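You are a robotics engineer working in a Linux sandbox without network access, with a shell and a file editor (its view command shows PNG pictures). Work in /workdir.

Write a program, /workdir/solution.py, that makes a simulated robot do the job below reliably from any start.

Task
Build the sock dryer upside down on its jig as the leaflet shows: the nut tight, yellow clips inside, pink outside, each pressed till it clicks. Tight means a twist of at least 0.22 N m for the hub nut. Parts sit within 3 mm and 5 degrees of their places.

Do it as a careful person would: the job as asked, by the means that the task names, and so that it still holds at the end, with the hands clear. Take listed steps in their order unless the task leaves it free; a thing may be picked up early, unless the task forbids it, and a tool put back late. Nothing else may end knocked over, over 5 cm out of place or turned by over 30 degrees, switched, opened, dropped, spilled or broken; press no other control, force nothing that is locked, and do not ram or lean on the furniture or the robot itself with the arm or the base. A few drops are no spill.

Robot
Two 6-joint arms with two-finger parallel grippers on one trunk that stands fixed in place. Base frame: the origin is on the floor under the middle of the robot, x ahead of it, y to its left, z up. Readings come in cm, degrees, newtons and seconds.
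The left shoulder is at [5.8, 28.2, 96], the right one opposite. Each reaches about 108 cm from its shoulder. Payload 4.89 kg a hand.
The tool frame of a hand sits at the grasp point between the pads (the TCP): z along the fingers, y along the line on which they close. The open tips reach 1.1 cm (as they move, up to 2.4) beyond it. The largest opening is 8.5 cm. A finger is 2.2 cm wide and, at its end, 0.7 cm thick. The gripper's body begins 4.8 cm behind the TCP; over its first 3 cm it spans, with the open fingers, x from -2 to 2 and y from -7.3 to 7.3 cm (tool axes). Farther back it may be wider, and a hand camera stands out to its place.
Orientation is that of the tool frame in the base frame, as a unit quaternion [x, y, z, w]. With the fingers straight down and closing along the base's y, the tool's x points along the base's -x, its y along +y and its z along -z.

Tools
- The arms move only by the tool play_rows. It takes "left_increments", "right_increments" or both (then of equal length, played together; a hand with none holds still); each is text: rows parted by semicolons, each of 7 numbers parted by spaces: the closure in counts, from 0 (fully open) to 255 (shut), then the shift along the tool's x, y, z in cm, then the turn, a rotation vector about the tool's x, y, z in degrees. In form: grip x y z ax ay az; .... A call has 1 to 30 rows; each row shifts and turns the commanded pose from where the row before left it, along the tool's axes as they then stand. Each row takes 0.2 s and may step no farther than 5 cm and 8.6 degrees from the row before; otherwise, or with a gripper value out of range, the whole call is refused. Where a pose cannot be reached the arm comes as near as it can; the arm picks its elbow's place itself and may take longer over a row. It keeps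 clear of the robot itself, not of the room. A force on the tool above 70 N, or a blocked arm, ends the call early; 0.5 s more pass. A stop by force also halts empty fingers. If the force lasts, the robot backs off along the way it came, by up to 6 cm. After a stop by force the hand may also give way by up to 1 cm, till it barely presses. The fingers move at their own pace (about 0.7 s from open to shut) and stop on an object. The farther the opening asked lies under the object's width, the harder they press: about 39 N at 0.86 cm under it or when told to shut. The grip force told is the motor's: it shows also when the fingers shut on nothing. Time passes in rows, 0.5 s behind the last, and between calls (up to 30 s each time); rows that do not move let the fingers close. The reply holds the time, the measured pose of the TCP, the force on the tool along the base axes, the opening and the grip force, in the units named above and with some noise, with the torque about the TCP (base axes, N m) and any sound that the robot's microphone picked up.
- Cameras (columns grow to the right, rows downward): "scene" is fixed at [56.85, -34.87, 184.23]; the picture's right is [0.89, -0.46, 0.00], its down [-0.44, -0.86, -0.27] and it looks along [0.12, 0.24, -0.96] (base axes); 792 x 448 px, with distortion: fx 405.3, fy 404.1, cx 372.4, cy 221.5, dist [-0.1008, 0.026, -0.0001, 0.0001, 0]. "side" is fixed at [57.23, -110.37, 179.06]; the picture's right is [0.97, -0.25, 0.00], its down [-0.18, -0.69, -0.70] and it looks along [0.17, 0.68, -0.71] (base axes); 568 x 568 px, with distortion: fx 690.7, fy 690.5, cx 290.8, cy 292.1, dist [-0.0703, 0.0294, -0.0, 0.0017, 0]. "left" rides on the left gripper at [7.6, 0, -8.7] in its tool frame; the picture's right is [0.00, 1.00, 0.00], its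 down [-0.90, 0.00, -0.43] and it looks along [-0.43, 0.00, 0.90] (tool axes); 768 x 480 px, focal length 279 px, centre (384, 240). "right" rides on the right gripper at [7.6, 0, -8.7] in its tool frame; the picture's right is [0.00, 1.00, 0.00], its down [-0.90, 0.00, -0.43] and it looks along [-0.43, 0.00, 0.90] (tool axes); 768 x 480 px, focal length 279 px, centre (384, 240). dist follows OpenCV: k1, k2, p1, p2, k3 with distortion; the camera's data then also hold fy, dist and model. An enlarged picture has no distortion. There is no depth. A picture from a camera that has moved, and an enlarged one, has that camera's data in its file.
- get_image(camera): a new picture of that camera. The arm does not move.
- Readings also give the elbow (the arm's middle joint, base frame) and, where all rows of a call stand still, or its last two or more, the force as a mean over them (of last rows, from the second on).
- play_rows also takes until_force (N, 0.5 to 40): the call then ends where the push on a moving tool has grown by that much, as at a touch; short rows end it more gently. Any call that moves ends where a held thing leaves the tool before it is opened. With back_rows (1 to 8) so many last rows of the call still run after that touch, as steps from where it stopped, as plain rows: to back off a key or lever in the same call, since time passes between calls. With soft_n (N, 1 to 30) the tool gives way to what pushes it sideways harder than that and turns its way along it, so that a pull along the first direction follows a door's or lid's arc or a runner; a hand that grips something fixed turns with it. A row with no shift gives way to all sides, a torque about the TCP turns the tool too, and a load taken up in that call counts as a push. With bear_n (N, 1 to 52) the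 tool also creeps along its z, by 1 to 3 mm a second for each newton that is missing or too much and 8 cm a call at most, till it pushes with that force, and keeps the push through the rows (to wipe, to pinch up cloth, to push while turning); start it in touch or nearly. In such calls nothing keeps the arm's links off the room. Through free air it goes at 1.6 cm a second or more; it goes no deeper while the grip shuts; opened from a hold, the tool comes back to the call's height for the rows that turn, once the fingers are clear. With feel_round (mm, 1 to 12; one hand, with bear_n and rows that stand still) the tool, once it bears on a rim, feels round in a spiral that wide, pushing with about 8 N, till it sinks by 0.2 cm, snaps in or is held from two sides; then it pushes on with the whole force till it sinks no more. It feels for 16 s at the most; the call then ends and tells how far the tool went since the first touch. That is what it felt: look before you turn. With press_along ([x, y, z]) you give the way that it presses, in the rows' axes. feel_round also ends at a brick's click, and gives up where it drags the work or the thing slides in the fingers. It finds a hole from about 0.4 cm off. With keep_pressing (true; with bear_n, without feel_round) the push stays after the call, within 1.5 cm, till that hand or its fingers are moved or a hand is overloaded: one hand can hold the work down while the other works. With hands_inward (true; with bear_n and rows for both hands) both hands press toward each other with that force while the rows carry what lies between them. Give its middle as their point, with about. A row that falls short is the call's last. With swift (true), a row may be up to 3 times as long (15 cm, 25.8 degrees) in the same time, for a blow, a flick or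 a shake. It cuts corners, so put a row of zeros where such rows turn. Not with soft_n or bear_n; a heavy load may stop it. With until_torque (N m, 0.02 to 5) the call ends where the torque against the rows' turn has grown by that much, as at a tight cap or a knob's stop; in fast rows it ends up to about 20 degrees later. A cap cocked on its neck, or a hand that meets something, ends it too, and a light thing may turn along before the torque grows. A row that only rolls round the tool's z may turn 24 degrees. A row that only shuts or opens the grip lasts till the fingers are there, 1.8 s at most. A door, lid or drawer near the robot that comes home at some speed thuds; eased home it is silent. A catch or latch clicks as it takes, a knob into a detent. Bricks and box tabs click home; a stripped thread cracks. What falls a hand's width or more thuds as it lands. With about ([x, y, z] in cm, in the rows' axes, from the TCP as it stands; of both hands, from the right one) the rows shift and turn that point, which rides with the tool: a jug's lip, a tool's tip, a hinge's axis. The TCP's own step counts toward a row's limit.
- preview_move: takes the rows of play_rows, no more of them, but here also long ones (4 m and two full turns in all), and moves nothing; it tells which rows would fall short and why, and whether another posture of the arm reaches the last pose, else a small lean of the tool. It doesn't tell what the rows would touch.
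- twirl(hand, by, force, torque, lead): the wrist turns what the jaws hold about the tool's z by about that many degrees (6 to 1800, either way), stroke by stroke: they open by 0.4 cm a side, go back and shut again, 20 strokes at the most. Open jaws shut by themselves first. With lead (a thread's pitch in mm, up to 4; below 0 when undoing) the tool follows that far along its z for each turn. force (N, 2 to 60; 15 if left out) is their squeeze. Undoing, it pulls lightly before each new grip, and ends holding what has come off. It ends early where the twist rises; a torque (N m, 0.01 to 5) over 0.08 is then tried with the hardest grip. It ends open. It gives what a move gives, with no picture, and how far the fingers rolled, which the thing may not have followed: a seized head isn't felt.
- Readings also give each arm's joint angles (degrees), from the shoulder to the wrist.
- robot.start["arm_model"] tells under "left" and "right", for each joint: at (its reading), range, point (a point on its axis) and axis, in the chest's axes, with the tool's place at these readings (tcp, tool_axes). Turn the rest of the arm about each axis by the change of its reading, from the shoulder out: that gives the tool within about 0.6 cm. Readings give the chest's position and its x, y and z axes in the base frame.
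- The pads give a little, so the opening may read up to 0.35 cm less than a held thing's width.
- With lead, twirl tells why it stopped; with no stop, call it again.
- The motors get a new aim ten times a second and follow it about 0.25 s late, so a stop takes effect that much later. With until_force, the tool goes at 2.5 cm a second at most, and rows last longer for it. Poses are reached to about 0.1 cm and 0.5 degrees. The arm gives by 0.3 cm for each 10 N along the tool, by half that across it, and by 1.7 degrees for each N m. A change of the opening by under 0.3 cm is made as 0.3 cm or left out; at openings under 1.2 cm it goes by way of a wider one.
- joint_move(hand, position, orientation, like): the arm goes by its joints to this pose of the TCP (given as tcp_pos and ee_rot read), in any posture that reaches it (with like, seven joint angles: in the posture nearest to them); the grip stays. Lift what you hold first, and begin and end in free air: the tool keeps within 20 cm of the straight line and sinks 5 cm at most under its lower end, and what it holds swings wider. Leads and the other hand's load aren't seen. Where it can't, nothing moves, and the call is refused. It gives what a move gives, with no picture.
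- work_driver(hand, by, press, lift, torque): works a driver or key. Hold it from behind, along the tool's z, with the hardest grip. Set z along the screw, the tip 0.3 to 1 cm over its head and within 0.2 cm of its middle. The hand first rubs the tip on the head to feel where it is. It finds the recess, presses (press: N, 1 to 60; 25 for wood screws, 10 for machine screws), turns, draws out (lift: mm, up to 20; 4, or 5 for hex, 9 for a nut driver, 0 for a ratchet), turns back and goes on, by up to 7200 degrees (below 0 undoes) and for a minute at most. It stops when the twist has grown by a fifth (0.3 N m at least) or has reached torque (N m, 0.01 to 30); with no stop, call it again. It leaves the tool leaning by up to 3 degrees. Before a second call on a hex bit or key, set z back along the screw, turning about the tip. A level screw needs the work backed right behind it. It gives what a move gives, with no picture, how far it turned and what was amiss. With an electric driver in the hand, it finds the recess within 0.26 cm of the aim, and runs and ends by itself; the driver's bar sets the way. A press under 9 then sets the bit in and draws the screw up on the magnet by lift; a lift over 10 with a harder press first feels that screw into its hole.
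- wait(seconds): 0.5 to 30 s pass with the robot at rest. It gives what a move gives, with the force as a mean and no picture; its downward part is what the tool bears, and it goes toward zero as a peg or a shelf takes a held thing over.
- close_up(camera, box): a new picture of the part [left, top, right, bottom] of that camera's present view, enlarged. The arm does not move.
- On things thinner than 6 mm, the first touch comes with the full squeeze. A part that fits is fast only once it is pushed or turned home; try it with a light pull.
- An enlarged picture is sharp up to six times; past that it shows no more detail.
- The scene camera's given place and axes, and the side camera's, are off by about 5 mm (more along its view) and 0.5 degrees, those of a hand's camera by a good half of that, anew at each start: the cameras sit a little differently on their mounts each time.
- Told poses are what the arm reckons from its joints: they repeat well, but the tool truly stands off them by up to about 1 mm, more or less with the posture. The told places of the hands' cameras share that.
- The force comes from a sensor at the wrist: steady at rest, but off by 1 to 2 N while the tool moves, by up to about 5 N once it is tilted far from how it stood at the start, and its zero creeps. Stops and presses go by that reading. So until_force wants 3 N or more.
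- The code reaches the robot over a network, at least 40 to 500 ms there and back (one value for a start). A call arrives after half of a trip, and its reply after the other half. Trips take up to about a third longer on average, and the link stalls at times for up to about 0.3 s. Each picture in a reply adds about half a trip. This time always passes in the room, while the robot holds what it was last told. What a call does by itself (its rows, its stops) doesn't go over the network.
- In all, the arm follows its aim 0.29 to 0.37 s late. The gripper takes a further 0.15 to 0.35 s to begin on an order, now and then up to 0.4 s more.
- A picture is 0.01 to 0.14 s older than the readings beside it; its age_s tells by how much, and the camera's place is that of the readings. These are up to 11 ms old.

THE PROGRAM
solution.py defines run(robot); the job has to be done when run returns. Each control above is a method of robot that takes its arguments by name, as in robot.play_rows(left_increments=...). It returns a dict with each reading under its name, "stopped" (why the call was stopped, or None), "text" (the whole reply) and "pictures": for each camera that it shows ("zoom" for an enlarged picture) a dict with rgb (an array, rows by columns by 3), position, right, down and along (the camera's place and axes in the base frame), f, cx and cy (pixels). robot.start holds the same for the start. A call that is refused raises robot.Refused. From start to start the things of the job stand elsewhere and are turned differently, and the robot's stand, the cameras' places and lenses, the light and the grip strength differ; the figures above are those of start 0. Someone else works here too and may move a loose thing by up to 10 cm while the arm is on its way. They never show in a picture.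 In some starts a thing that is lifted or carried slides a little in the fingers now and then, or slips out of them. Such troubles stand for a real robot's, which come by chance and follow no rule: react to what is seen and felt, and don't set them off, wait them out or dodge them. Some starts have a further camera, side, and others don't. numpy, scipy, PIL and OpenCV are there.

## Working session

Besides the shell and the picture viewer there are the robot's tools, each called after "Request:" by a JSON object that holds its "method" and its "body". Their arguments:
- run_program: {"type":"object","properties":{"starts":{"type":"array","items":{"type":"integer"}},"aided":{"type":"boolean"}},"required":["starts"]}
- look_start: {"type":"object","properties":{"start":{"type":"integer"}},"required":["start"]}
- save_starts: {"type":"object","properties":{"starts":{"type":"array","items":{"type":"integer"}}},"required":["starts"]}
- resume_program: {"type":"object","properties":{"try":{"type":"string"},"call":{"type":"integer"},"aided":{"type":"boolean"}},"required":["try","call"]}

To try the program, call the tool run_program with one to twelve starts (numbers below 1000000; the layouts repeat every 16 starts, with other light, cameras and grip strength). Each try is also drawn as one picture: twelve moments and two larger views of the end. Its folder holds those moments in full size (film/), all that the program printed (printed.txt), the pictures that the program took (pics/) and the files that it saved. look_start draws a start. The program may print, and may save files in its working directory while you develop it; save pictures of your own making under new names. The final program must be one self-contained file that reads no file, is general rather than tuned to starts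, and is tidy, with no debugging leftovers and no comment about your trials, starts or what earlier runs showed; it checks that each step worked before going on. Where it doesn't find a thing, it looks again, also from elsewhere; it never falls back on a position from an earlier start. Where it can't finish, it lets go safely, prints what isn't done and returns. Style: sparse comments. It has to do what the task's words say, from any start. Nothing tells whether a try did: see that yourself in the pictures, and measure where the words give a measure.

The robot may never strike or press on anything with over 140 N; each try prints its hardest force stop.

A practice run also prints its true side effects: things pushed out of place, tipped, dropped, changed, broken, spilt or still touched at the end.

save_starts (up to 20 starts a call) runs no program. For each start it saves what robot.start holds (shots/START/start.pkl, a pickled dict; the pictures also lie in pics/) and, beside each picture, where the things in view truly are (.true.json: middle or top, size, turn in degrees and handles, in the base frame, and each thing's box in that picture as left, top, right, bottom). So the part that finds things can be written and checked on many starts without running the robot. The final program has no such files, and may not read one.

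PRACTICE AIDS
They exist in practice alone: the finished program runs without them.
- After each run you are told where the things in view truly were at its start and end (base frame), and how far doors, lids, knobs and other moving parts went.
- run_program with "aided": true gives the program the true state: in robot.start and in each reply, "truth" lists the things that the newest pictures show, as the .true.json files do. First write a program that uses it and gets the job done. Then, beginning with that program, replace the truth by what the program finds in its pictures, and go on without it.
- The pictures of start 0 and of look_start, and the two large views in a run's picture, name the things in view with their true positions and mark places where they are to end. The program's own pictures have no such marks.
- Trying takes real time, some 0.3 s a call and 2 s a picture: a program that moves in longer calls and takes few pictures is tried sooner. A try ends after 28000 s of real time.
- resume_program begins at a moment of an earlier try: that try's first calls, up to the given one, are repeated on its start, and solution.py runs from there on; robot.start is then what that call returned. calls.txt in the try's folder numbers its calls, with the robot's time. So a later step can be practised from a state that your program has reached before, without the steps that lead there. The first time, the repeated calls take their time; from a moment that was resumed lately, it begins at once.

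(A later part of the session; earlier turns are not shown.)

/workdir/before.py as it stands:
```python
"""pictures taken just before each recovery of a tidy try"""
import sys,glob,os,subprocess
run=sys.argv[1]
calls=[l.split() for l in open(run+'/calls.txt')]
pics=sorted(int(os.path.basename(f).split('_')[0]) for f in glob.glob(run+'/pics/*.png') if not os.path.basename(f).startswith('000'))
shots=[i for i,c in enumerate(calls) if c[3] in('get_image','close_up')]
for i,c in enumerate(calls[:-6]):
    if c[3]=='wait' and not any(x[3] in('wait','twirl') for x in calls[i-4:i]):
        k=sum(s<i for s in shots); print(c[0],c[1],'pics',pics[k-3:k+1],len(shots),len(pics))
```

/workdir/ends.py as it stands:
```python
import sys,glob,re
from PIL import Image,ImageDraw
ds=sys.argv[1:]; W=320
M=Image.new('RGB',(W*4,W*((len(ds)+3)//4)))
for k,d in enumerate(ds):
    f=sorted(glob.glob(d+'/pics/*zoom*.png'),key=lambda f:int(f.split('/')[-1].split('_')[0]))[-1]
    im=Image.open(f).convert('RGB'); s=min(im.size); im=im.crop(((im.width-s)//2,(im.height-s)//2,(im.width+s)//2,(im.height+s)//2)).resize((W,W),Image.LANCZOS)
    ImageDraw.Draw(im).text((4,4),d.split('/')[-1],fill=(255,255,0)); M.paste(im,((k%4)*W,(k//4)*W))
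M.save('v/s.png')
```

Request:
{"method": "run_program", "body": {"starts": [152,153,154,155,156,157,158,159,160,161,162,163]}}

```text
start 152: the program ran to its end; ended at 1358 s after 643 calls; force stops 0; side effects: none; picture: runs/064_start152/film.png
truly, at the start (base frame, cm): dryer arm middle [67.0, 26.6, 74.7], turned 100.0 degrees; dryer arm middle [71.3, -32.8, 74.7], turned -95.0 degrees; dryer arm middle [70.4, 13.6, 74.7], turned -155.0 degrees; dryer arm middle [65.9, -18.9, 74.7], turned 103.0 degrees; dryer arm middle [76.1, 37.9, 74.7], turned 110.0 degrees; dryer arm middle [100.0, -27.0, 74.7], turned -114.0 degrees; hub nut middle [109.2, 22.5, 75.2], turned 23.0 degrees; yellow sock clip middle [85.0, 33.0, 78.0], turned -90.0 degrees; yellow sock clip middle [85.0, 27.5, 78.0], turned -90.0 degrees; yellow sock clip middle [85.0, 22.0, 78.0], turned -90.0 degrees; yellow sock clip middle [90.6, 33.0, 78.0], turned -90.0 degrees; yellow sock clip middle [90.6, 27.5, 78.0], turned -90.0 degrees; yellow sock clip middle [90.6, 22.0, 78.0], turned -90.0 degrees; pink sock clip middle [85.0, -30.0, 78.0], turned -90.0 degrees; pink sock clip middle [85.0, -35.5, 78.0], turned -90.0 degrees; pink sock clip middle [85.0, -41.0, 78.0], turned -90.0 degrees
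truly, at the end (base frame, cm): dryer arm middle [83.3, 4.8, 76.3], turned 90.0 degrees; dryer arm middle [75.7, -8.4, 76.3], turned -150.0 degrees; dryer arm middle [90.8, 0.4, 76.3], turned 30.0 degrees; dryer arm middle [83.3, -12.7, 76.3], turned -90.0 degrees; dryer arm middle [90.8, -8.4, 76.3], turned -30.0 degrees; dryer arm middle [75.6, 0.4, 76.3], turned 150.0 degrees; hub nut middle [83.3, -4.0, 78.0], turned -106.0 degrees; yellow sock clip middle [75.3, 0.5, 79.4], turned -30.0 degrees; yellow sock clip middle [83.3, 5.1, 79.4], turned -91.0 degrees; yellow sock clip middle [91.1, -8.6, 79.4], turned 151.0 degrees; yellow sock clip middle [75.4, -8.6, 79.4], turned 30.0 degrees; yellow sock clip middle [83.3, -13.1, 79.4], turned 89.0 degrees; yellow sock clip middle [91.1, 0.5, 79.4], turned -150.0 degrees; pink sock clip middle [95.9, 3.4, 79.4], turned 31.0 degrees; pink sock clip middle [83.2, -18.7, 79.4], turned 90.0 degrees; pink sock clip middle [70.6, -11.4, 79.4], turned 30.0 degrees
Trouble: the arm slipped out.
Trouble: the arm lay awkwardly and must be laid down anew.
Trouble: the arm isn't where it was.
Trouble: the arm didn't come up.
Trouble: the pink clip slipped out.
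The dryer is built.

start 153: the program ran to its end; ended at 1214 s after 579 calls; force stops 0; side effects: none; picture: runs/064_start153/film.png
truly, at the start (base frame, cm): dryer arm middle [85.7, 6.7, 74.7], turned 165.0 degrees; dryer arm middle [72.0, -44.8, 74.7], turned 13.0 degrees; dryer arm middle [107.2, 17.1, 74.7], turned 17.0 degrees; dryer arm middle [80.4, -33.2, 74.7], turned 5.0 degrees; dryer arm middle [79.1, 26.8, 74.7], turned -92.0 degrees; dryer arm middle [103.2, -49.0, 74.7], turned 69.0 degrees; hub nut middle [95.8, -29.9, 75.2], turned -97.0 degrees; yellow sock clip middle [85.0, 23.0, 78.0], turned -90.0 degrees; yellow sock clip middle [85.0, 17.5, 78.0], turned -90.0 degrees; yellow sock clip middle [85.0, 12.0, 78.0], turned -90.0 degrees; yellow sock clip middle [90.6, 23.0, 78.0], turned -90.0 degrees; yellow sock clip middle [90.6, 17.5, 78.0], turned -90.0 degrees; yellow sock clip middle [90.6, 12.0, 78.0], turned -90.0 degrees; pink sock clip middle [85.0, -40.0, 78.0], turned -90.0 degrees; pink sock clip middle [85.0, -45.5, 78.0], turned -90.0 degrees; pink sock clip middle [85.0, -51.0, 78.0], turned -90.0 degrees
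truly, at the end (base frame, cm): dryer arm middle [90.8, -9.5, 76.3], turned 31.0 degrees; dryer arm middle [83.3, -22.8, 76.3], turned -90.0 degrees; dryer arm middle [90.9, -18.3, 76.3], turned -29.0 degrees; dryer arm middle [75.7, -18.5, 76.3], turned -150.0 degrees; dryer arm middle [83.2, -5.2, 76.3], turned 90.0 degrees; dryer arm middle [75.7, -9.7, 76.3], turned 149.0 degrees; hub nut middle [83.3, -14.0, 78.0], turned 144.0 degrees; yellow sock clip middle [75.4, -9.5, 79.4], turned 149.0 degrees; yellow sock clip middle [91.1, -9.4, 79.4], turned -151.0 degrees; yellow sock clip middle [91.2, -18.5, 79.4], turned 151.0 degrees; yellow sock clip middle [75.4, -18.6, 79.4], turned -150.0 degrees; yellow sock clip middle [83.3, -23.1, 79.4], turned 91.0 degrees; yellow sock clip middle [83.2, -4.9, 79.4], turned 90.0 degrees; pink sock clip middle [95.9, -6.5, 79.4], turned -150.0 degrees; pink sock clip middle [83.3, -28.7, 79.4], turned 90.0 degrees; pink sock clip middle [70.6, -6.6, 79.4], turned -30.0 degrees
The dryer is built.

start 154: the program ran to its end; ended at 1333 s after 595 calls; force stops 0; side effects: none; picture: runs/064_start154/film.png
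truly, at the start (base frame, cm): dryer arm middle [66.9, 12.9, 74.7], turned 83.0 degrees; dryer arm middle [71.9, -39.5, 74.7], turned 96.0 degrees; dryer arm middle [71.0, 20.7, 74.7], turned 88.0 degrees; dryer arm middle [70.6, -24.8, 74.7], turned -18.0 degrees; dryer arm middle [99.6, 11.3, 74.7], turned 3.0 degrees; dryer arm middle [102.6, -53.9, 74.7], turned 0.0 degrees; hub nut middle [78.3, 22.0, 75.2], turned -88.0 degrees; yellow sock clip middle [85.0, 28.0, 78.0], turned -90.0 degrees; yellow sock clip middle [85.0, 22.5, 78.0], turned -90.0 degrees; yellow sock clip middle [85.0, 17.0, 78.0], turned -90.0 degrees; yellow sock clip middle [90.6, 28.0, 78.0], turned -90.0 degrees; yellow sock clip middle [90.6, 22.5, 78.0], turned -90.0 degrees; yellow sock clip middle [90.6, 17.0, 78.0], turned -90.0 degrees; pink sock clip middle [85.0, -35.0, 78.0], turned -90.0 degrees; pink sock clip middle [85.0, -40.5, 78.0], turned -90.0 degrees; pink sock clip middle [85.0, -46.0, 78.0], turned -90.0 degrees
truly, at the end (base frame, cm): dryer arm middle [83.3, -0.3, 76.3], turned 90.0 degrees; dryer arm middle [75.7, -13.4, 76.3], turned -150.0 degrees; dryer arm middle [90.9, -4.6, 76.3], turned 31.0 degrees; dryer arm middle [75.7, -4.7, 76.3], turned 150.0 degrees; dryer arm middle [91.0, -13.4, 76.3], turned -30.0 degrees; dryer arm middle [83.3, -17.8, 76.3], turned -90.0 degrees; hub nut middle [83.4, -9.0, 78.0], turned 111.0 degrees; yellow sock clip middle [83.3, -18.1, 79.4], turned 88.0 degrees; yellow sock clip middle [91.2, -4.4, 79.4], turned -149.0 degrees; yellow sock clip middle [91.3, -13.5, 79.4], turned 150.0 degrees; yellow sock clip middle [75.4, -4.5, 79.4], turned 150.0 degrees; yellow sock clip middle [75.4, -13.6, 79.4], turned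 29.0 degrees; yellow sock clip middle [83.3, 0.1, 79.4], turned -89.0 degrees; pink sock clip middle [96.0, -1.5, 79.4], turned 31.0 degrees; pink sock clip middle [83.2, 5.7, 79.4], turned 91.0 degrees; pink sock clip middle [70.5, -1.8, 79.4], turned -29.0 degrees
Trouble: the hub nut isn't where it was.
Trouble: the pink clip slipped out.
The dryer is built.

start 155: the program ran to its end; ended at 1101 s after 571 calls; force stops 0; side effects: none; picture: runs/064_start155/film.png
truly, at the start (base frame, cm): dryer arm middle [63.8, 25.7, 74.7], turned -108.0 degrees; dryer arm middle [74.3, -25.2, 74.7], turned 9.0 degrees; dryer arm middle [72.5, 12.5, 74.7], turned -155.0 degrees; dryer arm middle [66.8, -35.7, 74.7], turned -175.0 degrees; dryer arm middle [60.3, 3.5, 74.7], turned 89.0 degrees; dryer arm middle [69.6, -50.6, 74.7], turned -26.0 degrees; hub nut middle [72.5, 27.3, 75.2], turned 171.0 degrees; yellow sock clip middle [80.0, 33.0, 78.0], turned -90.0 degrees; yellow sock clip middle [80.0, 27.5, 78.0], turned -90.0 degrees; yellow sock clip middle [80.0, 22.0, 78.0], turned -90.0 degrees; yellow sock clip middle [85.6, 33.0, 78.0], turned -90.0 degrees; yellow sock clip middle [85.6, 27.5, 78.0], turned -90.0 degrees; yellow sock clip middle [85.6, 22.0, 78.0], turned -90.0 degrees; pink sock clip middle [80.0, -30.0, 78.0], turned -90.0 degrees; pink sock clip middle [80.0, -35.5, 78.0], turned -90.0 degrees; pink sock clip middle [80.0, -41.0, 78.0], turned -90.0 degrees
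truly, at the end (base frame, cm): dryer arm middle [86.0, 0.3, 76.3], turned 30.0 degrees; dryer arm middle [70.8, -8.4, 76.3], turned -149.0 degrees; dryer arm middle [85.9, -8.4, 76.3], turned -30.0 degrees; dryer arm middle [78.3, -12.8, 76.3], turned -90.0 degrees; dryer arm middle [70.7, 0.4, 76.3], turned 150.0 degrees; dryer arm middle [78.3, 4.7, 76.3], turned 90.0 degrees; hub nut middle [78.3, -4.0, 78.0], turned 103.0 degrees; yellow sock clip middle [70.5, 0.5, 79.4], turned 151.0 degrees; yellow sock clip middle [78.3, 5.1, 79.4], turned -90.0 degrees; yellow sock clip middle [86.2, -8.6, 79.4], turned 150.0 degrees; yellow sock clip middle [70.5, -8.6, 79.4], turned 31.0 degrees; yellow sock clip middle [78.3, -13.1, 79.4], turned 91.0 degrees; yellow sock clip middle [86.2, 0.5, 79.4], turned -150.0 degrees; pink sock clip middle [91.0, -11.4, 79.4], turned 150.0 degrees; pink sock clip middle [78.4, -18.7, 79.4], turned 91.0 degrees; pink sock clip middle [65.6, 3.4, 79.4], turned -30.0 degrees
The dryer is built.

start 156: the program ran to its end; ended at 1195 s after 556 calls; force stops 0; side effects: none; picture: runs/064_start156/film.png
truly, at the start (base frame, cm): dryer arm middle [68.0, 25.3, 74.7], turned 151.0 degrees; dryer arm middle [68.5, -22.4, 74.7], turned -164.0 degrees; dryer arm middle [97.1, 31.4, 74.7], turned 76.0 degrees; dryer arm middle [96.0, -27.5, 74.7], turned 66.0 degrees; dryer arm middle [67.6, 41.6, 74.7], turned 88.0 degrees; dryer arm middle [97.2, -7.7, 74.7], turned 83.0 degrees; hub nut middle [96.0, 12.1, 75.2], turned -172.0 degrees; yellow sock clip middle [80.0, 38.0, 78.0], turned -90.0 degrees; yellow sock clip middle [80.0, 32.5, 78.0], turned -90.0 degrees; yellow sock clip middle [80.0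, 27.0, 78.0], turned -90.0 degrees; yellow sock clip middle [85.6, 38.0, 78.0], turned -90.0 degrees; yellow sock clip middle [85.6, 32.5, 78.0], turned -90.0 degrees; yellow sock clip middle [85.6, 27.0, 78.0], turned -90.0 degrees; pink sock clip middle [80.0, -25.0, 78.0], turned -90.0 degrees; pink sock clip middle [80.0, -30.5, 78.0], turned -90.0 degrees; pink sock clip middle [80.0, -36.0, 78.0], turned -90.0 degrees
truly, at the end (base frame, cm): dryer arm middle [85.9, 5.3, 76.3], turned 29.0 degrees; dryer arm middle [78.2, -7.7, 76.3], turned -91.0 degrees; dryer arm middle [85.8, -3.4, 76.3], turned -30.0 degrees; dryer arm middle [78.3, 9.8, 76.3], turned 90.0 degrees; dryer arm middle [70.6, -3.3, 76.3], turned -150.0 degrees; dryer arm middle [70.7, 5.5, 76.3], turned 149.0 degrees; hub nut middle [78.3, 1.1, 78.0], turned -39.0 degrees; yellow sock clip middle [70.4, 5.7, 79.4], turned 150.0 degrees; yellow sock clip middle [78.2, -8.0, 79.4], turned 90.0 degrees; yellow sock clip middle [86.1, -3.6, 79.4], turned 149.0 degrees; yellow sock clip middle [70.4, -3.5, 79.4], turned 30.0 degrees; yellow sock clip middle [78.2, 10.1, 79.4], turned -90.0 degrees; yellow sock clip middle [86.2, 5.5, 79.4], turned -150.0 degrees; pink sock clip middle [90.9, -6.4, 79.4], turned 149.0 degrees; pink sock clip middle [78.2, -13.6, 79.4], turned 89.0 degrees; pink sock clip middle [65.5, -6.3, 79.4], turned -150.0 degrees
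Trouble: the arm slipped out.
The dryer is built.

start 157: the program ran to its end; ended at 1238 s after 578 calls; force stops 0; side effects: none; picture: runs/064_start157/film.png
truly, at the start (base frame, cm): dryer arm middle [68.4, 17.0, 74.7], turned 173.0 degrees; dryer arm middle [73.1, -52.5, 74.7], turned -118.0 degrees; dryer arm middle [90.8, 9.5, 74.7], turned -19.0 degrees; dryer arm middle [58.9, -5.2, 74.7], turned 98.0 degrees; dryer arm middle [69.6, 27.9, 74.7], turned 72.0 degrees; dryer arm middle [97.9, -31.1, 74.7], turned 24.0 degrees; hub nut middle [85.8, 42.1, 75.2], turned 159.0 degrees; yellow sock clip middle [80.0, 33.0, 78.0], turned -90.0 degrees; yellow sock clip middle [80.0, 27.5, 78.0], turned -90.0 degrees; yellow sock clip middle [80.0, 22.0, 78.0], turned -90.0 degrees; yellow sock clip middle [85.6, 33.0, 78.0], turned -90.0 degrees; yellow sock clip middle [85.6, 27.5, 78.0], turned -90.0 degrees; yellow sock clip middle [85.6, 22.0, 78.0], turned -90.0 degrees; pink sock clip middle [80.0, -30.0, 78.0], turned -90.0 degrees; pink sock clip middle [80.0, -35.5, 78.0], turned -90.0 degrees; pink sock clip middle [80.0, -41.0, 78.0], turned -90.0 degrees
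truly, at the end (base frame, cm): dryer arm middle [78.3, 4.7, 76.3], turned 89.0 degrees; dryer arm middle [78.2, -12.8, 76.3], turned -90.0 degrees; dryer arm middle [85.8, -8.5, 76.3], turned -30.0 degrees; dryer arm middle [70.6, 0.4, 76.3], turned 151.0 degrees; dryer arm middle [85.8, 0.4, 76.3], turned 31.0 degrees; dryer arm middle [70.6, -8.4, 76.3], turned -150.0 degrees; hub nut middle [78.2, -4.0, 78.0], turned -150.0 degrees; yellow sock clip middle [70.3, 0.5, 79.4], turned -29.0 degrees; yellow sock clip middle [78.2, -13.1, 79.4], turned -90.0 degrees; yellow sock clip middle [86.1, -8.6, 79.4], turned 149.0 degrees; yellow sock clip middle [70.3, -8.5, 79.4], turned 29.0 degrees; yellow sock clip middle [78.3, 5.1, 79.4], turned -91.0 degrees; yellow sock clip middle [86.1, 0.6, 79.4], turned 32.0 degrees; pink sock clip middle [90.9, -11.4, 79.4], turned 150.0 degrees; pink sock clip middle [78.2, -18.7, 79.4], turned 89.0 degrees; pink sock clip middle [65.5, -11.3, 79.4], turned 30.0 degrees
Trouble: the arm isn't where it was.
The dryer is built.

start 158: the program ran to its end; ended at 1044 s after 527 calls; force stops 0; side effects: none; picture: runs/064_start158/film.png
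truly, at the start (base frame, cm): dryer arm middle [61.3, 12.8, 74.7], turned 75.0 degrees; dryer arm middle [92.6, -37.5, 74.7], turned -65.0 degrees; dryer arm middle [72.7, 19.0, 74.7], turned -76.0 degrees; dryer arm middle [66.8, -36.9, 74.7], turned 1.0 degrees; dryer arm middle [99.0, 36.0, 74.7], turned 42.0 degrees; dryer arm middle [66.6, -58.4, 74.7], turned -72.0 degrees; hub nut middle [95.5, 16.3, 75.2], turned 1.0 degrees; yellow sock clip middle [80.0, 28.0, 78.0], turned -90.0 degrees; yellow sock clip middle [80.0, 22.5, 78.0], turned -90.0 degrees; yellow sock clip middle [80.0, 17.0, 78.0], turned -90.0 degrees; yellow sock clip middle [85.6, 28.0, 78.0], turned -90.0 degrees; yellow sock clip middle [85.6, 22.5, 78.0], turned -90.0 degrees; yellow sock clip middle [85.6, 17.0, 78.0], turned -90.0 degrees; pink sock clip middle [80.0, -35.0, 78.0], turned -90.0 degrees; pink sock clip middle [80.0, -40.5, 78.0], turned -90.0 degrees; pink sock clip middle [80.0, -46.0, 78.0], turned -90.0 degrees
truly, at the end (base frame, cm): dryer arm middle [70.6, -13.4, 76.3], turned -150.0 degrees; dryer arm middle [85.8, -13.4, 76.3], turned -30.0 degrees; dryer arm middle [70.6, -4.7, 76.3], turned 150.0 degrees; dryer arm middle [78.3, -0.2, 76.3], turned 90.0 degrees; dryer arm middle [85.8, -4.6, 76.3], turned 30.0 degrees; dryer arm middle [78.2, -17.8, 76.3], turned -90.0 degrees; hub nut middle [78.2, -9.0, 78.0], turned 121.0 degrees; yellow sock clip middle [70.3, -13.5, 79.4], turned 31.0 degrees; yellow sock clip middle [78.2, 0.1, 79.4], turned -90.0 degrees; yellow sock clip middle [86.1, -13.5, 79.4], turned 150.0 degrees; yellow sock clip middle [70.3, -4.5, 79.4], turned 150.0 degrees; yellow sock clip middle [78.2, -18.1, 79.4], turned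 90.0 degrees; yellow sock clip middle [86.1, -4.5, 79.4], turned 30.0 degrees; pink sock clip middle [91.0, -16.3, 79.4], turned 150.0 degrees; pink sock clip middle [78.2, 5.7, 79.4], turned -90.0 degrees; pink sock clip middle [65.4, -16.3, 79.4], turned 29.0 degrees
The dryer is built.

start 159: the program ran to its end; ended at 1471 s after 625 calls; force stops 0; side effects: none; picture: runs/064_start159/film.png
truly, at the start (base frame, cm): dryer arm middle [70.2, 8.7, 74.7], turned -131.0 degrees; dryer arm middle [70.4, -30.0, 74.7], turned -71.0 degrees; dryer arm middle [73.7, 35.4, 74.7], turned 13.0 degrees; dryer arm middle [100.7, -27.2, 74.7], turned 89.0 degrees; dryer arm middle [77.0, 24.2, 74.7], turned -85.0 degrees; dryer arm middle [71.6, -47.0, 74.7], turned 21.0 degrees; hub nut middle [84.1, 45.5, 75.2], turned -4.0 degrees; yellow sock clip middle [85.0, 33.0, 78.0], turned -90.0 degrees; yellow sock clip middle [85.0, 27.5, 78.0], turned -90.0 degrees; yellow sock clip middle [85.0, 22.0, 78.0], turned -90.0 degrees; yellow sock clip middle [90.6, 33.0, 78.0], turned -90.0 degrees; yellow sock clip middle [90.6, 27.5, 78.0], turned -90.0 degrees; yellow sock clip middle [90.6, 22.0, 78.0], turned -90.0 degrees; pink sock clip middle [85.0, -30.0, 78.0], turned -90.0 degrees; pink sock clip middle [85.0, -35.5, 78.0], turned -90.0 degrees; pink sock clip middle [85.0, -41.0, 78.0], turned -90.0 degrees
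truly, at the end (base frame, cm): dryer arm middle [83.2, 4.7, 76.3], turned 90.0 degrees; dryer arm middle [83.2, -12.8, 76.3], turned -90.0 degrees; dryer arm middle [90.8, 0.4, 76.3], turned 31.0 degrees; dryer arm middle [90.8, -8.5, 76.3], turned -31.0 degrees; dryer arm middle [75.6, 0.4, 76.3], turned 150.0 degrees; dryer arm middle [75.6, -8.4, 76.3], turned -150.0 degrees; hub nut middle [83.3, -4.0, 78.0], turned 79.0 degrees; yellow sock clip middle [75.3, -8.6, 79.4], turned 31.0 degrees; yellow sock clip middle [83.2, -13.2, 79.4], turned 90.0 degrees; yellow sock clip middle [91.1, 0.6, 79.4], turned -149.0 degrees; yellow sock clip middle [75.3, 0.5, 79.4], turned 149.0 degrees; yellow sock clip middle [83.2, 5.0, 79.4], turned -90.0 degrees; yellow sock clip middle [91.1, -8.6, 79.4], turned 149.0 degrees; pink sock clip middle [95.9, 3.4, 79.4], turned 31.0 degrees; pink sock clip middle [83.3, -18.8, 79.4], turned 90.0 degrees; pink sock clip middle [70.5, 3.3, 79.4], turned -31.0 degrees
Trouble: the arm isn't where it was.
Trouble: the arm slipped out.
The dryer is built.

start 160: the program ran to its end; ended at 1236 s after 625 calls; force stops 0; side effects: none; picture: runs/064_start160/film.png
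truly, at the start (base frame, cm): dryer arm middle [75.4, 22.4, 74.7], turned -89.0 degrees; dryer arm middle [66.2, -28.5, 74.7], turned -68.0 degrees; dryer arm middle [67.7, 7.2, 74.7], turned 31.0 degrees; dryer arm middle [68.7, -53.1, 74.7], turned -155.0 degrees; dryer arm middle [70.3, 21.4, 74.7], turned 101.0 degrees; dryer arm middle [74.7, -36.7, 74.7], turned -98.0 degrees; hub nut middle [108.1, 24.8, 75.2], turned 168.0 degrees; yellow sock clip middle [80.0, 28.0, 78.0], turned -90.0 degrees; yellow sock clip middle [80.0, 22.5, 78.0], turned -90.0 degrees; yellow sock clip middle [80.0, 17.0, 78.0], turned -90.0 degrees; yellow sock clip middle [85.6, 28.0, 78.0], turned -90.0 degrees; yellow sock clip middle [85.6, 22.5, 78.0], turned -90.0 degrees; yellow sock clip middle [85.6, 17.0, 78.0], turned -90.0 degrees; pink sock clip middle [80.0, -35.0, 78.0], turned -90.0 degrees; pink sock clip middle [80.0, -40.5, 78.0], turned -90.0 degrees; pink sock clip middle [80.0, -46.0, 78.0], turned -90.0 degrees
truly, at the end (base frame, cm): dryer arm middle [86.0, -4.7, 76.3], turned 30.0 degrees; dryer arm middle [70.7, -13.2, 76.3], turned -150.0 degrees; dryer arm middle [78.4, -0.1, 76.3], turned 90.0 degrees; dryer arm middle [78.2, -17.7, 76.3], turned -91.0 degrees; dryer arm middle [70.7, -4.5, 76.3], turned 150.0 degrees; dryer arm middle [85.9, -13.4, 76.3], turned -31.0 degrees; hub nut middle [78.3, -8.9, 78.0], turned -42.0 degrees; yellow sock clip middle [70.4, -13.4, 79.4], turned 31.0 degrees; yellow sock clip middle [78.4, 0.2, 79.4], turned -89.0 degrees; yellow sock clip middle [86.2, -13.6, 79.4], turned 150.0 degrees; yellow sock clip middle [70.5, -4.3, 79.4], turned 150.0 degrees; yellow sock clip middle [78.2, -18.0, 79.4], turned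 89.0 degrees; yellow sock clip middle [86.2, -4.5, 79.4], turned 29.0 degrees; pink sock clip middle [91.1, -1.7, 79.4], turned -151.0 degrees; pink sock clip middle [78.4, 5.8, 79.4], turned -91.0 degrees; pink sock clip middle [65.5, -16.2, 79.4], turned 30.0 degrees
Trouble: the arm slipped out.
The dryer is built.

start 161: the program ran to its end; ended at 1210 s after 563 calls; force stops 0; side effects: none; picture: runs/064_start161/film.png
truly, at the start (base frame, cm): dryer arm middle [70.6, 19.6, 74.7], turned 38.0 degrees; dryer arm middle [73.7, -22.8, 74.7], turned -44.0 degrees; dryer arm middle [101.2, 44.1, 74.7], turned 94.0 degrees; dryer arm middle [100.8, -11.3, 74.7], turned -111.0 degrees; dryer arm middle [101.9, 33.9, 74.7], turned -180.0 degrees; dryer arm middle [89.0, -43.5, 74.7], turned 171.0 degrees; hub nut middle [99.0, 22.1, 75.2], turned 127.0 degrees; yellow sock clip middle [85.0, 38.0, 78.0], turned -90.0 degrees; yellow sock clip middle [85.0, 32.5, 78.0], turned -90.0 degrees; yellow sock clip middle [85.0, 27.0, 78.0], turned -90.0 degrees; yellow sock clip middle [90.6, 38.0, 78.0], turned -90.0 degrees; yellow sock clip middle [90.6, 32.5, 78.0], turned -90.0 degrees; yellow sock clip middle [90.6, 27.0, 78.0], turned -90.0 degrees; pink sock clip middle [85.0, -25.0, 78.0], turned -90.0 degrees; pink sock clip middle [85.0, -30.5, 78.0], turned -90.0 degrees; pink sock clip middle [85.0, -36.0, 78.0], turned -90.0 degrees
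truly, at the end (base frame, cm): dryer arm middle [83.3, 9.7, 76.3], turned 90.0 degrees; dryer arm middle [75.7, 5.3, 76.3], turned 150.0 degrees; dryer arm middle [90.9, 5.3, 76.3], turned 30.0 degrees; dryer arm middle [83.2, -7.9, 76.3], turned -90.0 degrees; dryer arm middle [90.9, -3.5, 76.3], turned -30.0 degrees; dryer arm middle [75.7, -3.5, 76.3], turned -150.0 degrees; hub nut middle [83.3, 0.9, 78.0], turned -124.0 degrees; yellow sock clip middle [75.4, 5.4, 79.4], turned -30.0 degrees; yellow sock clip middle [83.3, 10.0, 79.4], turned -91.0 degrees; yellow sock clip middle [91.2, -3.6, 79.4], turned 150.0 degrees; yellow sock clip middle [75.4, -3.6, 79.4], turned 29.0 degrees; yellow sock clip middle [83.2, -8.2, 79.4], turned 91.0 degrees; yellow sock clip middle [91.2, 5.5, 79.4], turned -150.0 degrees; pink sock clip middle [96.0, -6.4, 79.4], turned -30.0 degrees; pink sock clip middle [83.2, -13.8, 79.4], turned 89.0 degrees; pink sock clip middle [70.6, -6.4, 79.4], turned 30.0 degrees
The dryer is built.

start 162: the program ran to its end; ended at 1096 s after 538 calls; force stops 0; side effects: none; picture: runs/064_start162/film.png
truly, at the start (base frame, cm): dryer arm middle [65.5, 10.4, 74.7], turned -27.0 degrees; dryer arm middle [63.8, -36.7, 74.7], turned -61.0 degrees; dryer arm middle [65.2, 3.1, 74.7], turned -3.0 degrees; dryer arm middle [67.0, -57.1, 74.7], turned -65.0 degrees; dryer arm middle [76.0, 30.4, 74.7], turned -90.0 degrees; dryer arm middle [84.3, -58.8, 74.7], turned -177.0 degrees; hub nut middle [96.3, -30.9, 75.2], turned -97.0 degrees; yellow sock clip middle [80.0, 23.0, 78.0], turned -90.0 degrees; yellow sock clip middle [80.0, 17.5, 78.0], turned -90.0 degrees; yellow sock clip middle [80.0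, 12.0, 78.0], turned -90.0 degrees; yellow sock clip middle [85.6, 23.0, 78.0], turned -90.0 degrees; yellow sock clip middle [85.6, 17.5, 78.0], turned -90.0 degrees; yellow sock clip middle [85.6, 12.0, 78.0], turned -90.0 degrees; pink sock clip middle [80.0, -40.0, 78.0], turned -90.0 degrees; pink sock clip middle [80.0, -45.5, 78.0], turned -90.0 degrees; pink sock clip middle [80.0, -51.0, 78.0], turned -90.0 degrees
truly, at the end (base frame, cm): dryer arm middle [70.6, -9.6, 76.3], turned 150.0 degrees; dryer arm middle [70.7, -18.3, 76.3], turned -150.0 degrees; dryer arm middle [78.2, -5.2, 76.3], turned 90.0 degrees; dryer arm middle [78.3, -22.7, 76.3], turned -89.0 degrees; dryer arm middle [85.8, -9.6, 76.3], turned 30.0 degrees; dryer arm middle [85.8, -18.4, 76.3], turned -30.0 degrees; hub nut middle [78.3, -13.9, 78.0], turned -44.0 degrees; yellow sock clip middle [70.4, -18.5, 79.4], turned 30.0 degrees; yellow sock clip middle [86.1, -18.6, 79.4], turned 150.0 degrees; yellow sock clip middle [86.1, -9.4, 79.4], turned -150.0 degrees; yellow sock clip middle [70.3, -9.4, 79.4], turned 150.0 degrees; yellow sock clip middle [78.2, -4.8, 79.4], turned -90.0 degrees; yellow sock clip middle [78.3, -23.0, 79.4], turned 92.0 degrees; pink sock clip middle [91.0, -6.6, 79.4], turned -150.0 degrees; pink sock clip middle [78.3, -28.6, 79.4], turned 91.0 degrees; pink sock clip middle [65.6, -21.3, 79.4], turned 30.0 degrees
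The dryer is built.

start 163: the program ran to its end; ended at 1091 s after 542 calls; force stops 0; side effects: none; picture: runs/064_start163/film.png
truly, at the start (base frame, cm): dryer arm middle [72.7, 20.7, 74.7], turned -128.0 degrees; dryer arm middle [105.7, -39.1, 74.7], turned -27.0 degrees; dryer arm middle [64.1, 0.4, 74.7], turned -92.0 degrees; dryer arm middle [73.7, -44.2, 74.7], turned 160.0 degrees; dryer arm middle [102.4, 28.5, 74.7], turned 80.0 degrees; dryer arm middle [72.6, -28.1, 74.7], turned 107.0 degrees; hub nut middle [101.1, 13.7, 75.2], turned 108.0 degrees; yellow sock clip middle [85.0, 33.0, 78.0], turned -90.0 degrees; yellow sock clip middle [85.0, 27.5, 78.0], turned -90.0 degrees; yellow sock clip middle [85.0, 22.0, 78.0], turned -90.0 degrees; yellow sock clip middle [90.6, 33.0, 78.0], turned -90.0 degrees; yellow sock clip middle [90.6, 27.5, 78.0], turned -90.0 degrees; yellow sock clip middle [90.6, 22.0, 78.0], turned -90.0 degrees; pink sock clip middle [85.0, -30.0, 78.0], turned -90.0 degrees; pink sock clip middle [85.0, -35.5, 78.0], turned -90.0 degrees; pink sock clip middle [85.0, -41.0, 78.0], turned -90.0 degrees
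truly, at the end (base frame, cm): dryer arm middle [90.8, 0.4, 76.3], turned 30.0 degrees; dryer arm middle [83.3, 4.7, 76.3], turned 89.0 degrees; dryer arm middle [75.7, 0.4, 76.3], turned 150.0 degrees; dryer arm middle [83.3, -12.8, 76.3], turned -90.0 degrees; dryer arm middle [90.9, -8.4, 76.3], turned -29.0 degrees; dryer arm middle [75.6, -8.4, 76.3], turned -150.0 degrees; hub nut middle [83.3, -4.0, 78.0], turned -138.0 degrees; yellow sock clip middle [75.5, 0.5, 79.4], turned 150.0 degrees; yellow sock clip middle [83.3, 5.0, 79.4], turned -91.0 degrees; yellow sock clip middle [91.2, -8.6, 79.4], turned 151.0 degrees; yellow sock clip middle [75.4, -8.6, 79.4], turned 30.0 degrees; yellow sock clip middle [83.3, -13.2, 79.4], turned 91.0 degrees; yellow sock clip middle [91.1, 0.5, 79.4], turned -150.0 degrees; pink sock clip middle [96.1, -11.3, 79.4], turned 150.0 degrees; pink sock clip middle [83.3, -18.8, 79.4], turned 89.0 degrees; pink sock clip middle [70.5, -11.4, 79.4], turned 29.0 degrees
Trouble: the arm lay awkwardly and must be laid down anew.
The dryer is built.
```

```bash
cd /workdir && md5sum solution.py runs/064_start152/solution.py runs/064_start163/solution.py && python3 ends.py runs/064_start* && python3 - <<'E'
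import numpy as np
D={152:((83.3,-4.0),[(95.9,3.4,31),(83.2,-18.7,90),(70.6,-11.4,30)]),
153:((83.3,-14.0),[(95.9,-6.5,-150),(83.3,-28.7,90),(70.6,-6.6,-30)]),
154:((83.4,-9.0),[(96.0,-1.5,31),(83.2,5.7,91),(70.5,-1.8,-29)]),
155:((78.3,-4.0),[(91.0,-11.4,150),(78.4,-18.7,91),(65.6,3.4,-30)]),
156:((78.3,1.1),[(90.9,-6.4,149),(78.2,-13.6,89),(65.5,-6.3,-150)]),
157:((78.2,-4.0),[(90.9,-11.4,150),(78.2,-18.7,89),(65.5,-11.3,30)]),
158:((78.2,-9.0),[(91.0,-16.3,150),(78.2,5.7,-90),(65.4,-16.3,29)]),
159:((83.3,-4.0),[(95.9,3.4,31),(83.3,-18.8,90),(70.5,3.3,-31)]),
160:((78.3,-8.9),[(91.1,-1.7,-151),(78.4,5.8,-91),(65.5,-16.2,30)]),
161:((83.3,0.9),[(96.0,-6.4,-30),(83.2,-13.8,89),(70.6,-6.4,30)]),
162:((78.3,-13.9),[(91.0,-6.6,-150),(78.3,-28.6,91),(65.6,-21.3,30)]),
163:((83.3,-4.0),[(96.1,-11.3,150),(83.3,-18.8,89),(70.5,-11.4,29)])}
for s,(h,P) in D.items():
    c=np.array([78.28+5*round((h[0]-78.28)/5),1+5*round((h[1]-1)/5)]); out=[]
    for x,y,t in P:
        v=np.array([x,y])-c; a=np.radians(30+60*round((np.degrees(np.arctan2(v[1],v[0]))-30)/60))
        out.append((round(float(10*np.linalg.norm(v-14.72*np.array([np.cos(a),np.sin(a)]))),1),round((t-np.degrees(a)+90)%180-90)))
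    print(s,out)
E
cat runs/064_start*/printed.txt | sort | uniq -c; grep -n -i -E "dbg|debug|trial|start [0-9]|truth|open\(|pickle|imwrite|checkpoint" solution.py; for s in 152 154 156 157 159 160 163; do echo $s; python3 before.py runs/064_start$s; done
```

```text
3a0cf0477a88ddf18cb77b427a35eb07  solution.py
3a0cf0477a88ddf18cb77b427a35eb07  runs/064_start152/solution.py
3a0cf0477a88ddf18cb77b427a35eb07  runs/064_start163/solution.py
152 [(1.3, 1), (0.8, 0), (0.8, 0)]
153 [(1.9, 0), (0.3, 0), (0.8, 0)]
154 [(1.4, 1), (0.8, 1), (1.6, 1)]
155 [(0.5, 0), (1.2, 1), (0.8, 0)]
156 [(1.3, -1), (1.4, -1), (0.7, 0)]
157 [(1.3, 0), (0.8, -1), (0.7, 0)]
158 [(0.7, 0), (0.8, 0), (1.5, -1)]
159 [(1.3, 1), (0.8, 0), (0.7, -1)]
160 [(0.9, -1), (1.4, -1), (1.6, 0)]
161 [(0.5, 0), (1.1, -1), (0.8, 0)]
162 [(0.5, 0), (1.2, 1), (0.9, 0)]
163 [(0.9, 0), (0.8, -1), (0.5, -1)]
     12 The dryer is built.
      1 Trouble: the arm didn't come up.
      3 Trouble: the arm isn't where it was.
      2 Trouble: the arm lay awkwardly and must be laid down anew.
      4 Trouble: the arm slipped out.
      1 Trouble: the hub nut isn't where it was.
      2 Trouble: the pink clip slipped out.
152
75 137.2 pics [85, 89, 92, 100] 159 159
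94 184.6 pics [105, 107, 110, 124] 159 159
102 202.4 pics [110, 124, 126, 131] 159 159
146 297.6 pics [169, 171, 174, 183] 159 159
456 994.7 pics [486, 499, 503, 511] 159 159
154
164 312.5 pics [185, 191, 195, 201] 139 139
499 1121.3 pics [529, 543, 546, 554] 139 139
156
74 132.9 pics [83, 86, 90, 98] 134 134
157
110 204.9 pics [130, 132, 134, 140] 127 127
159
85 185.5 pics [95, 105, 107, 113] 141 141
130 279.2 pics [151, 154, 155, 166] 141 141
160
132 205.4 pics [149, 152, 155, 162] 142 142
163
131 221.4 pics [140, 146, 149, 163] 125 125
```

View /workdir/v/s.png

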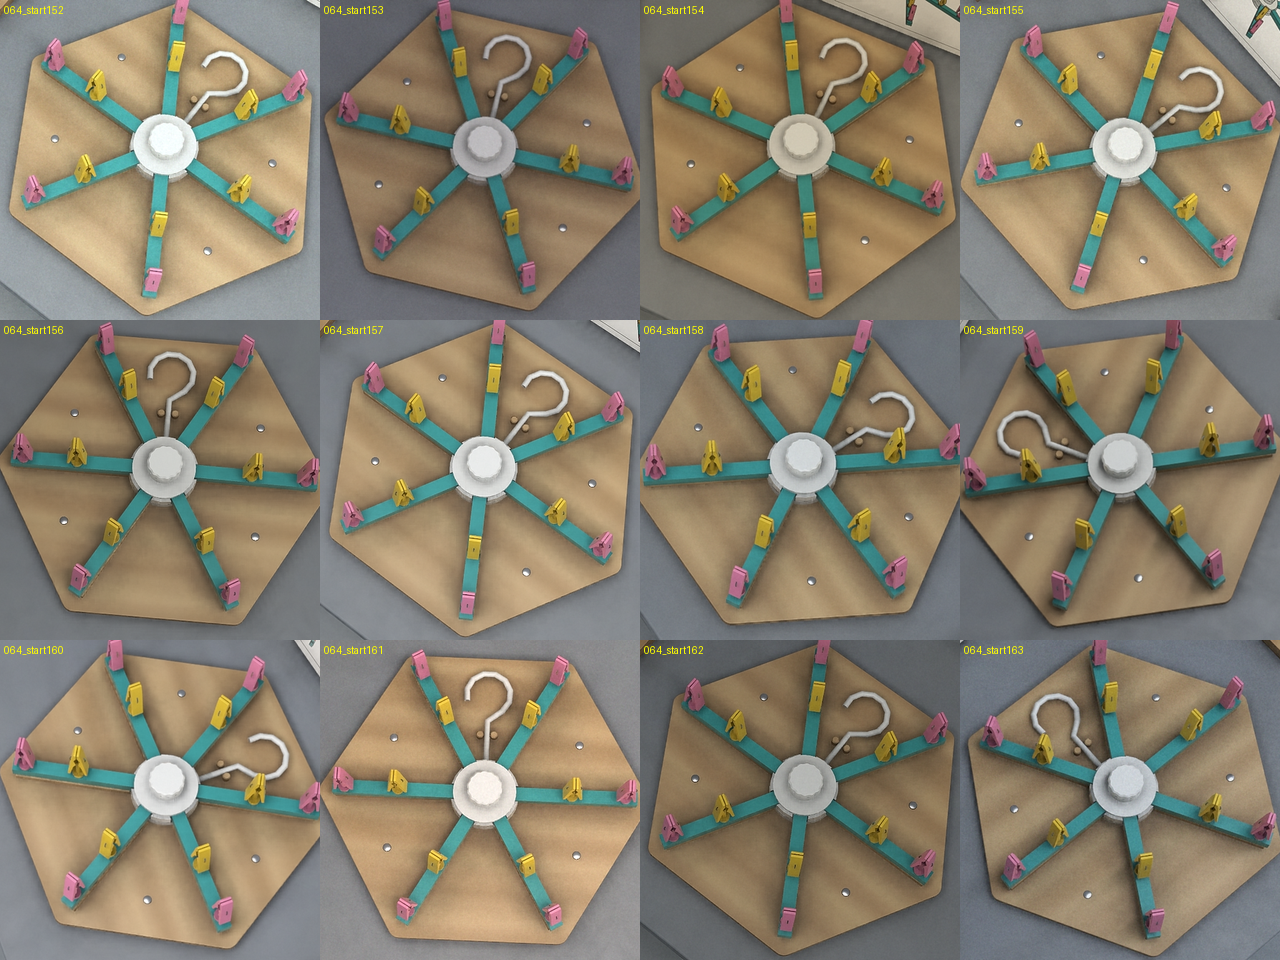

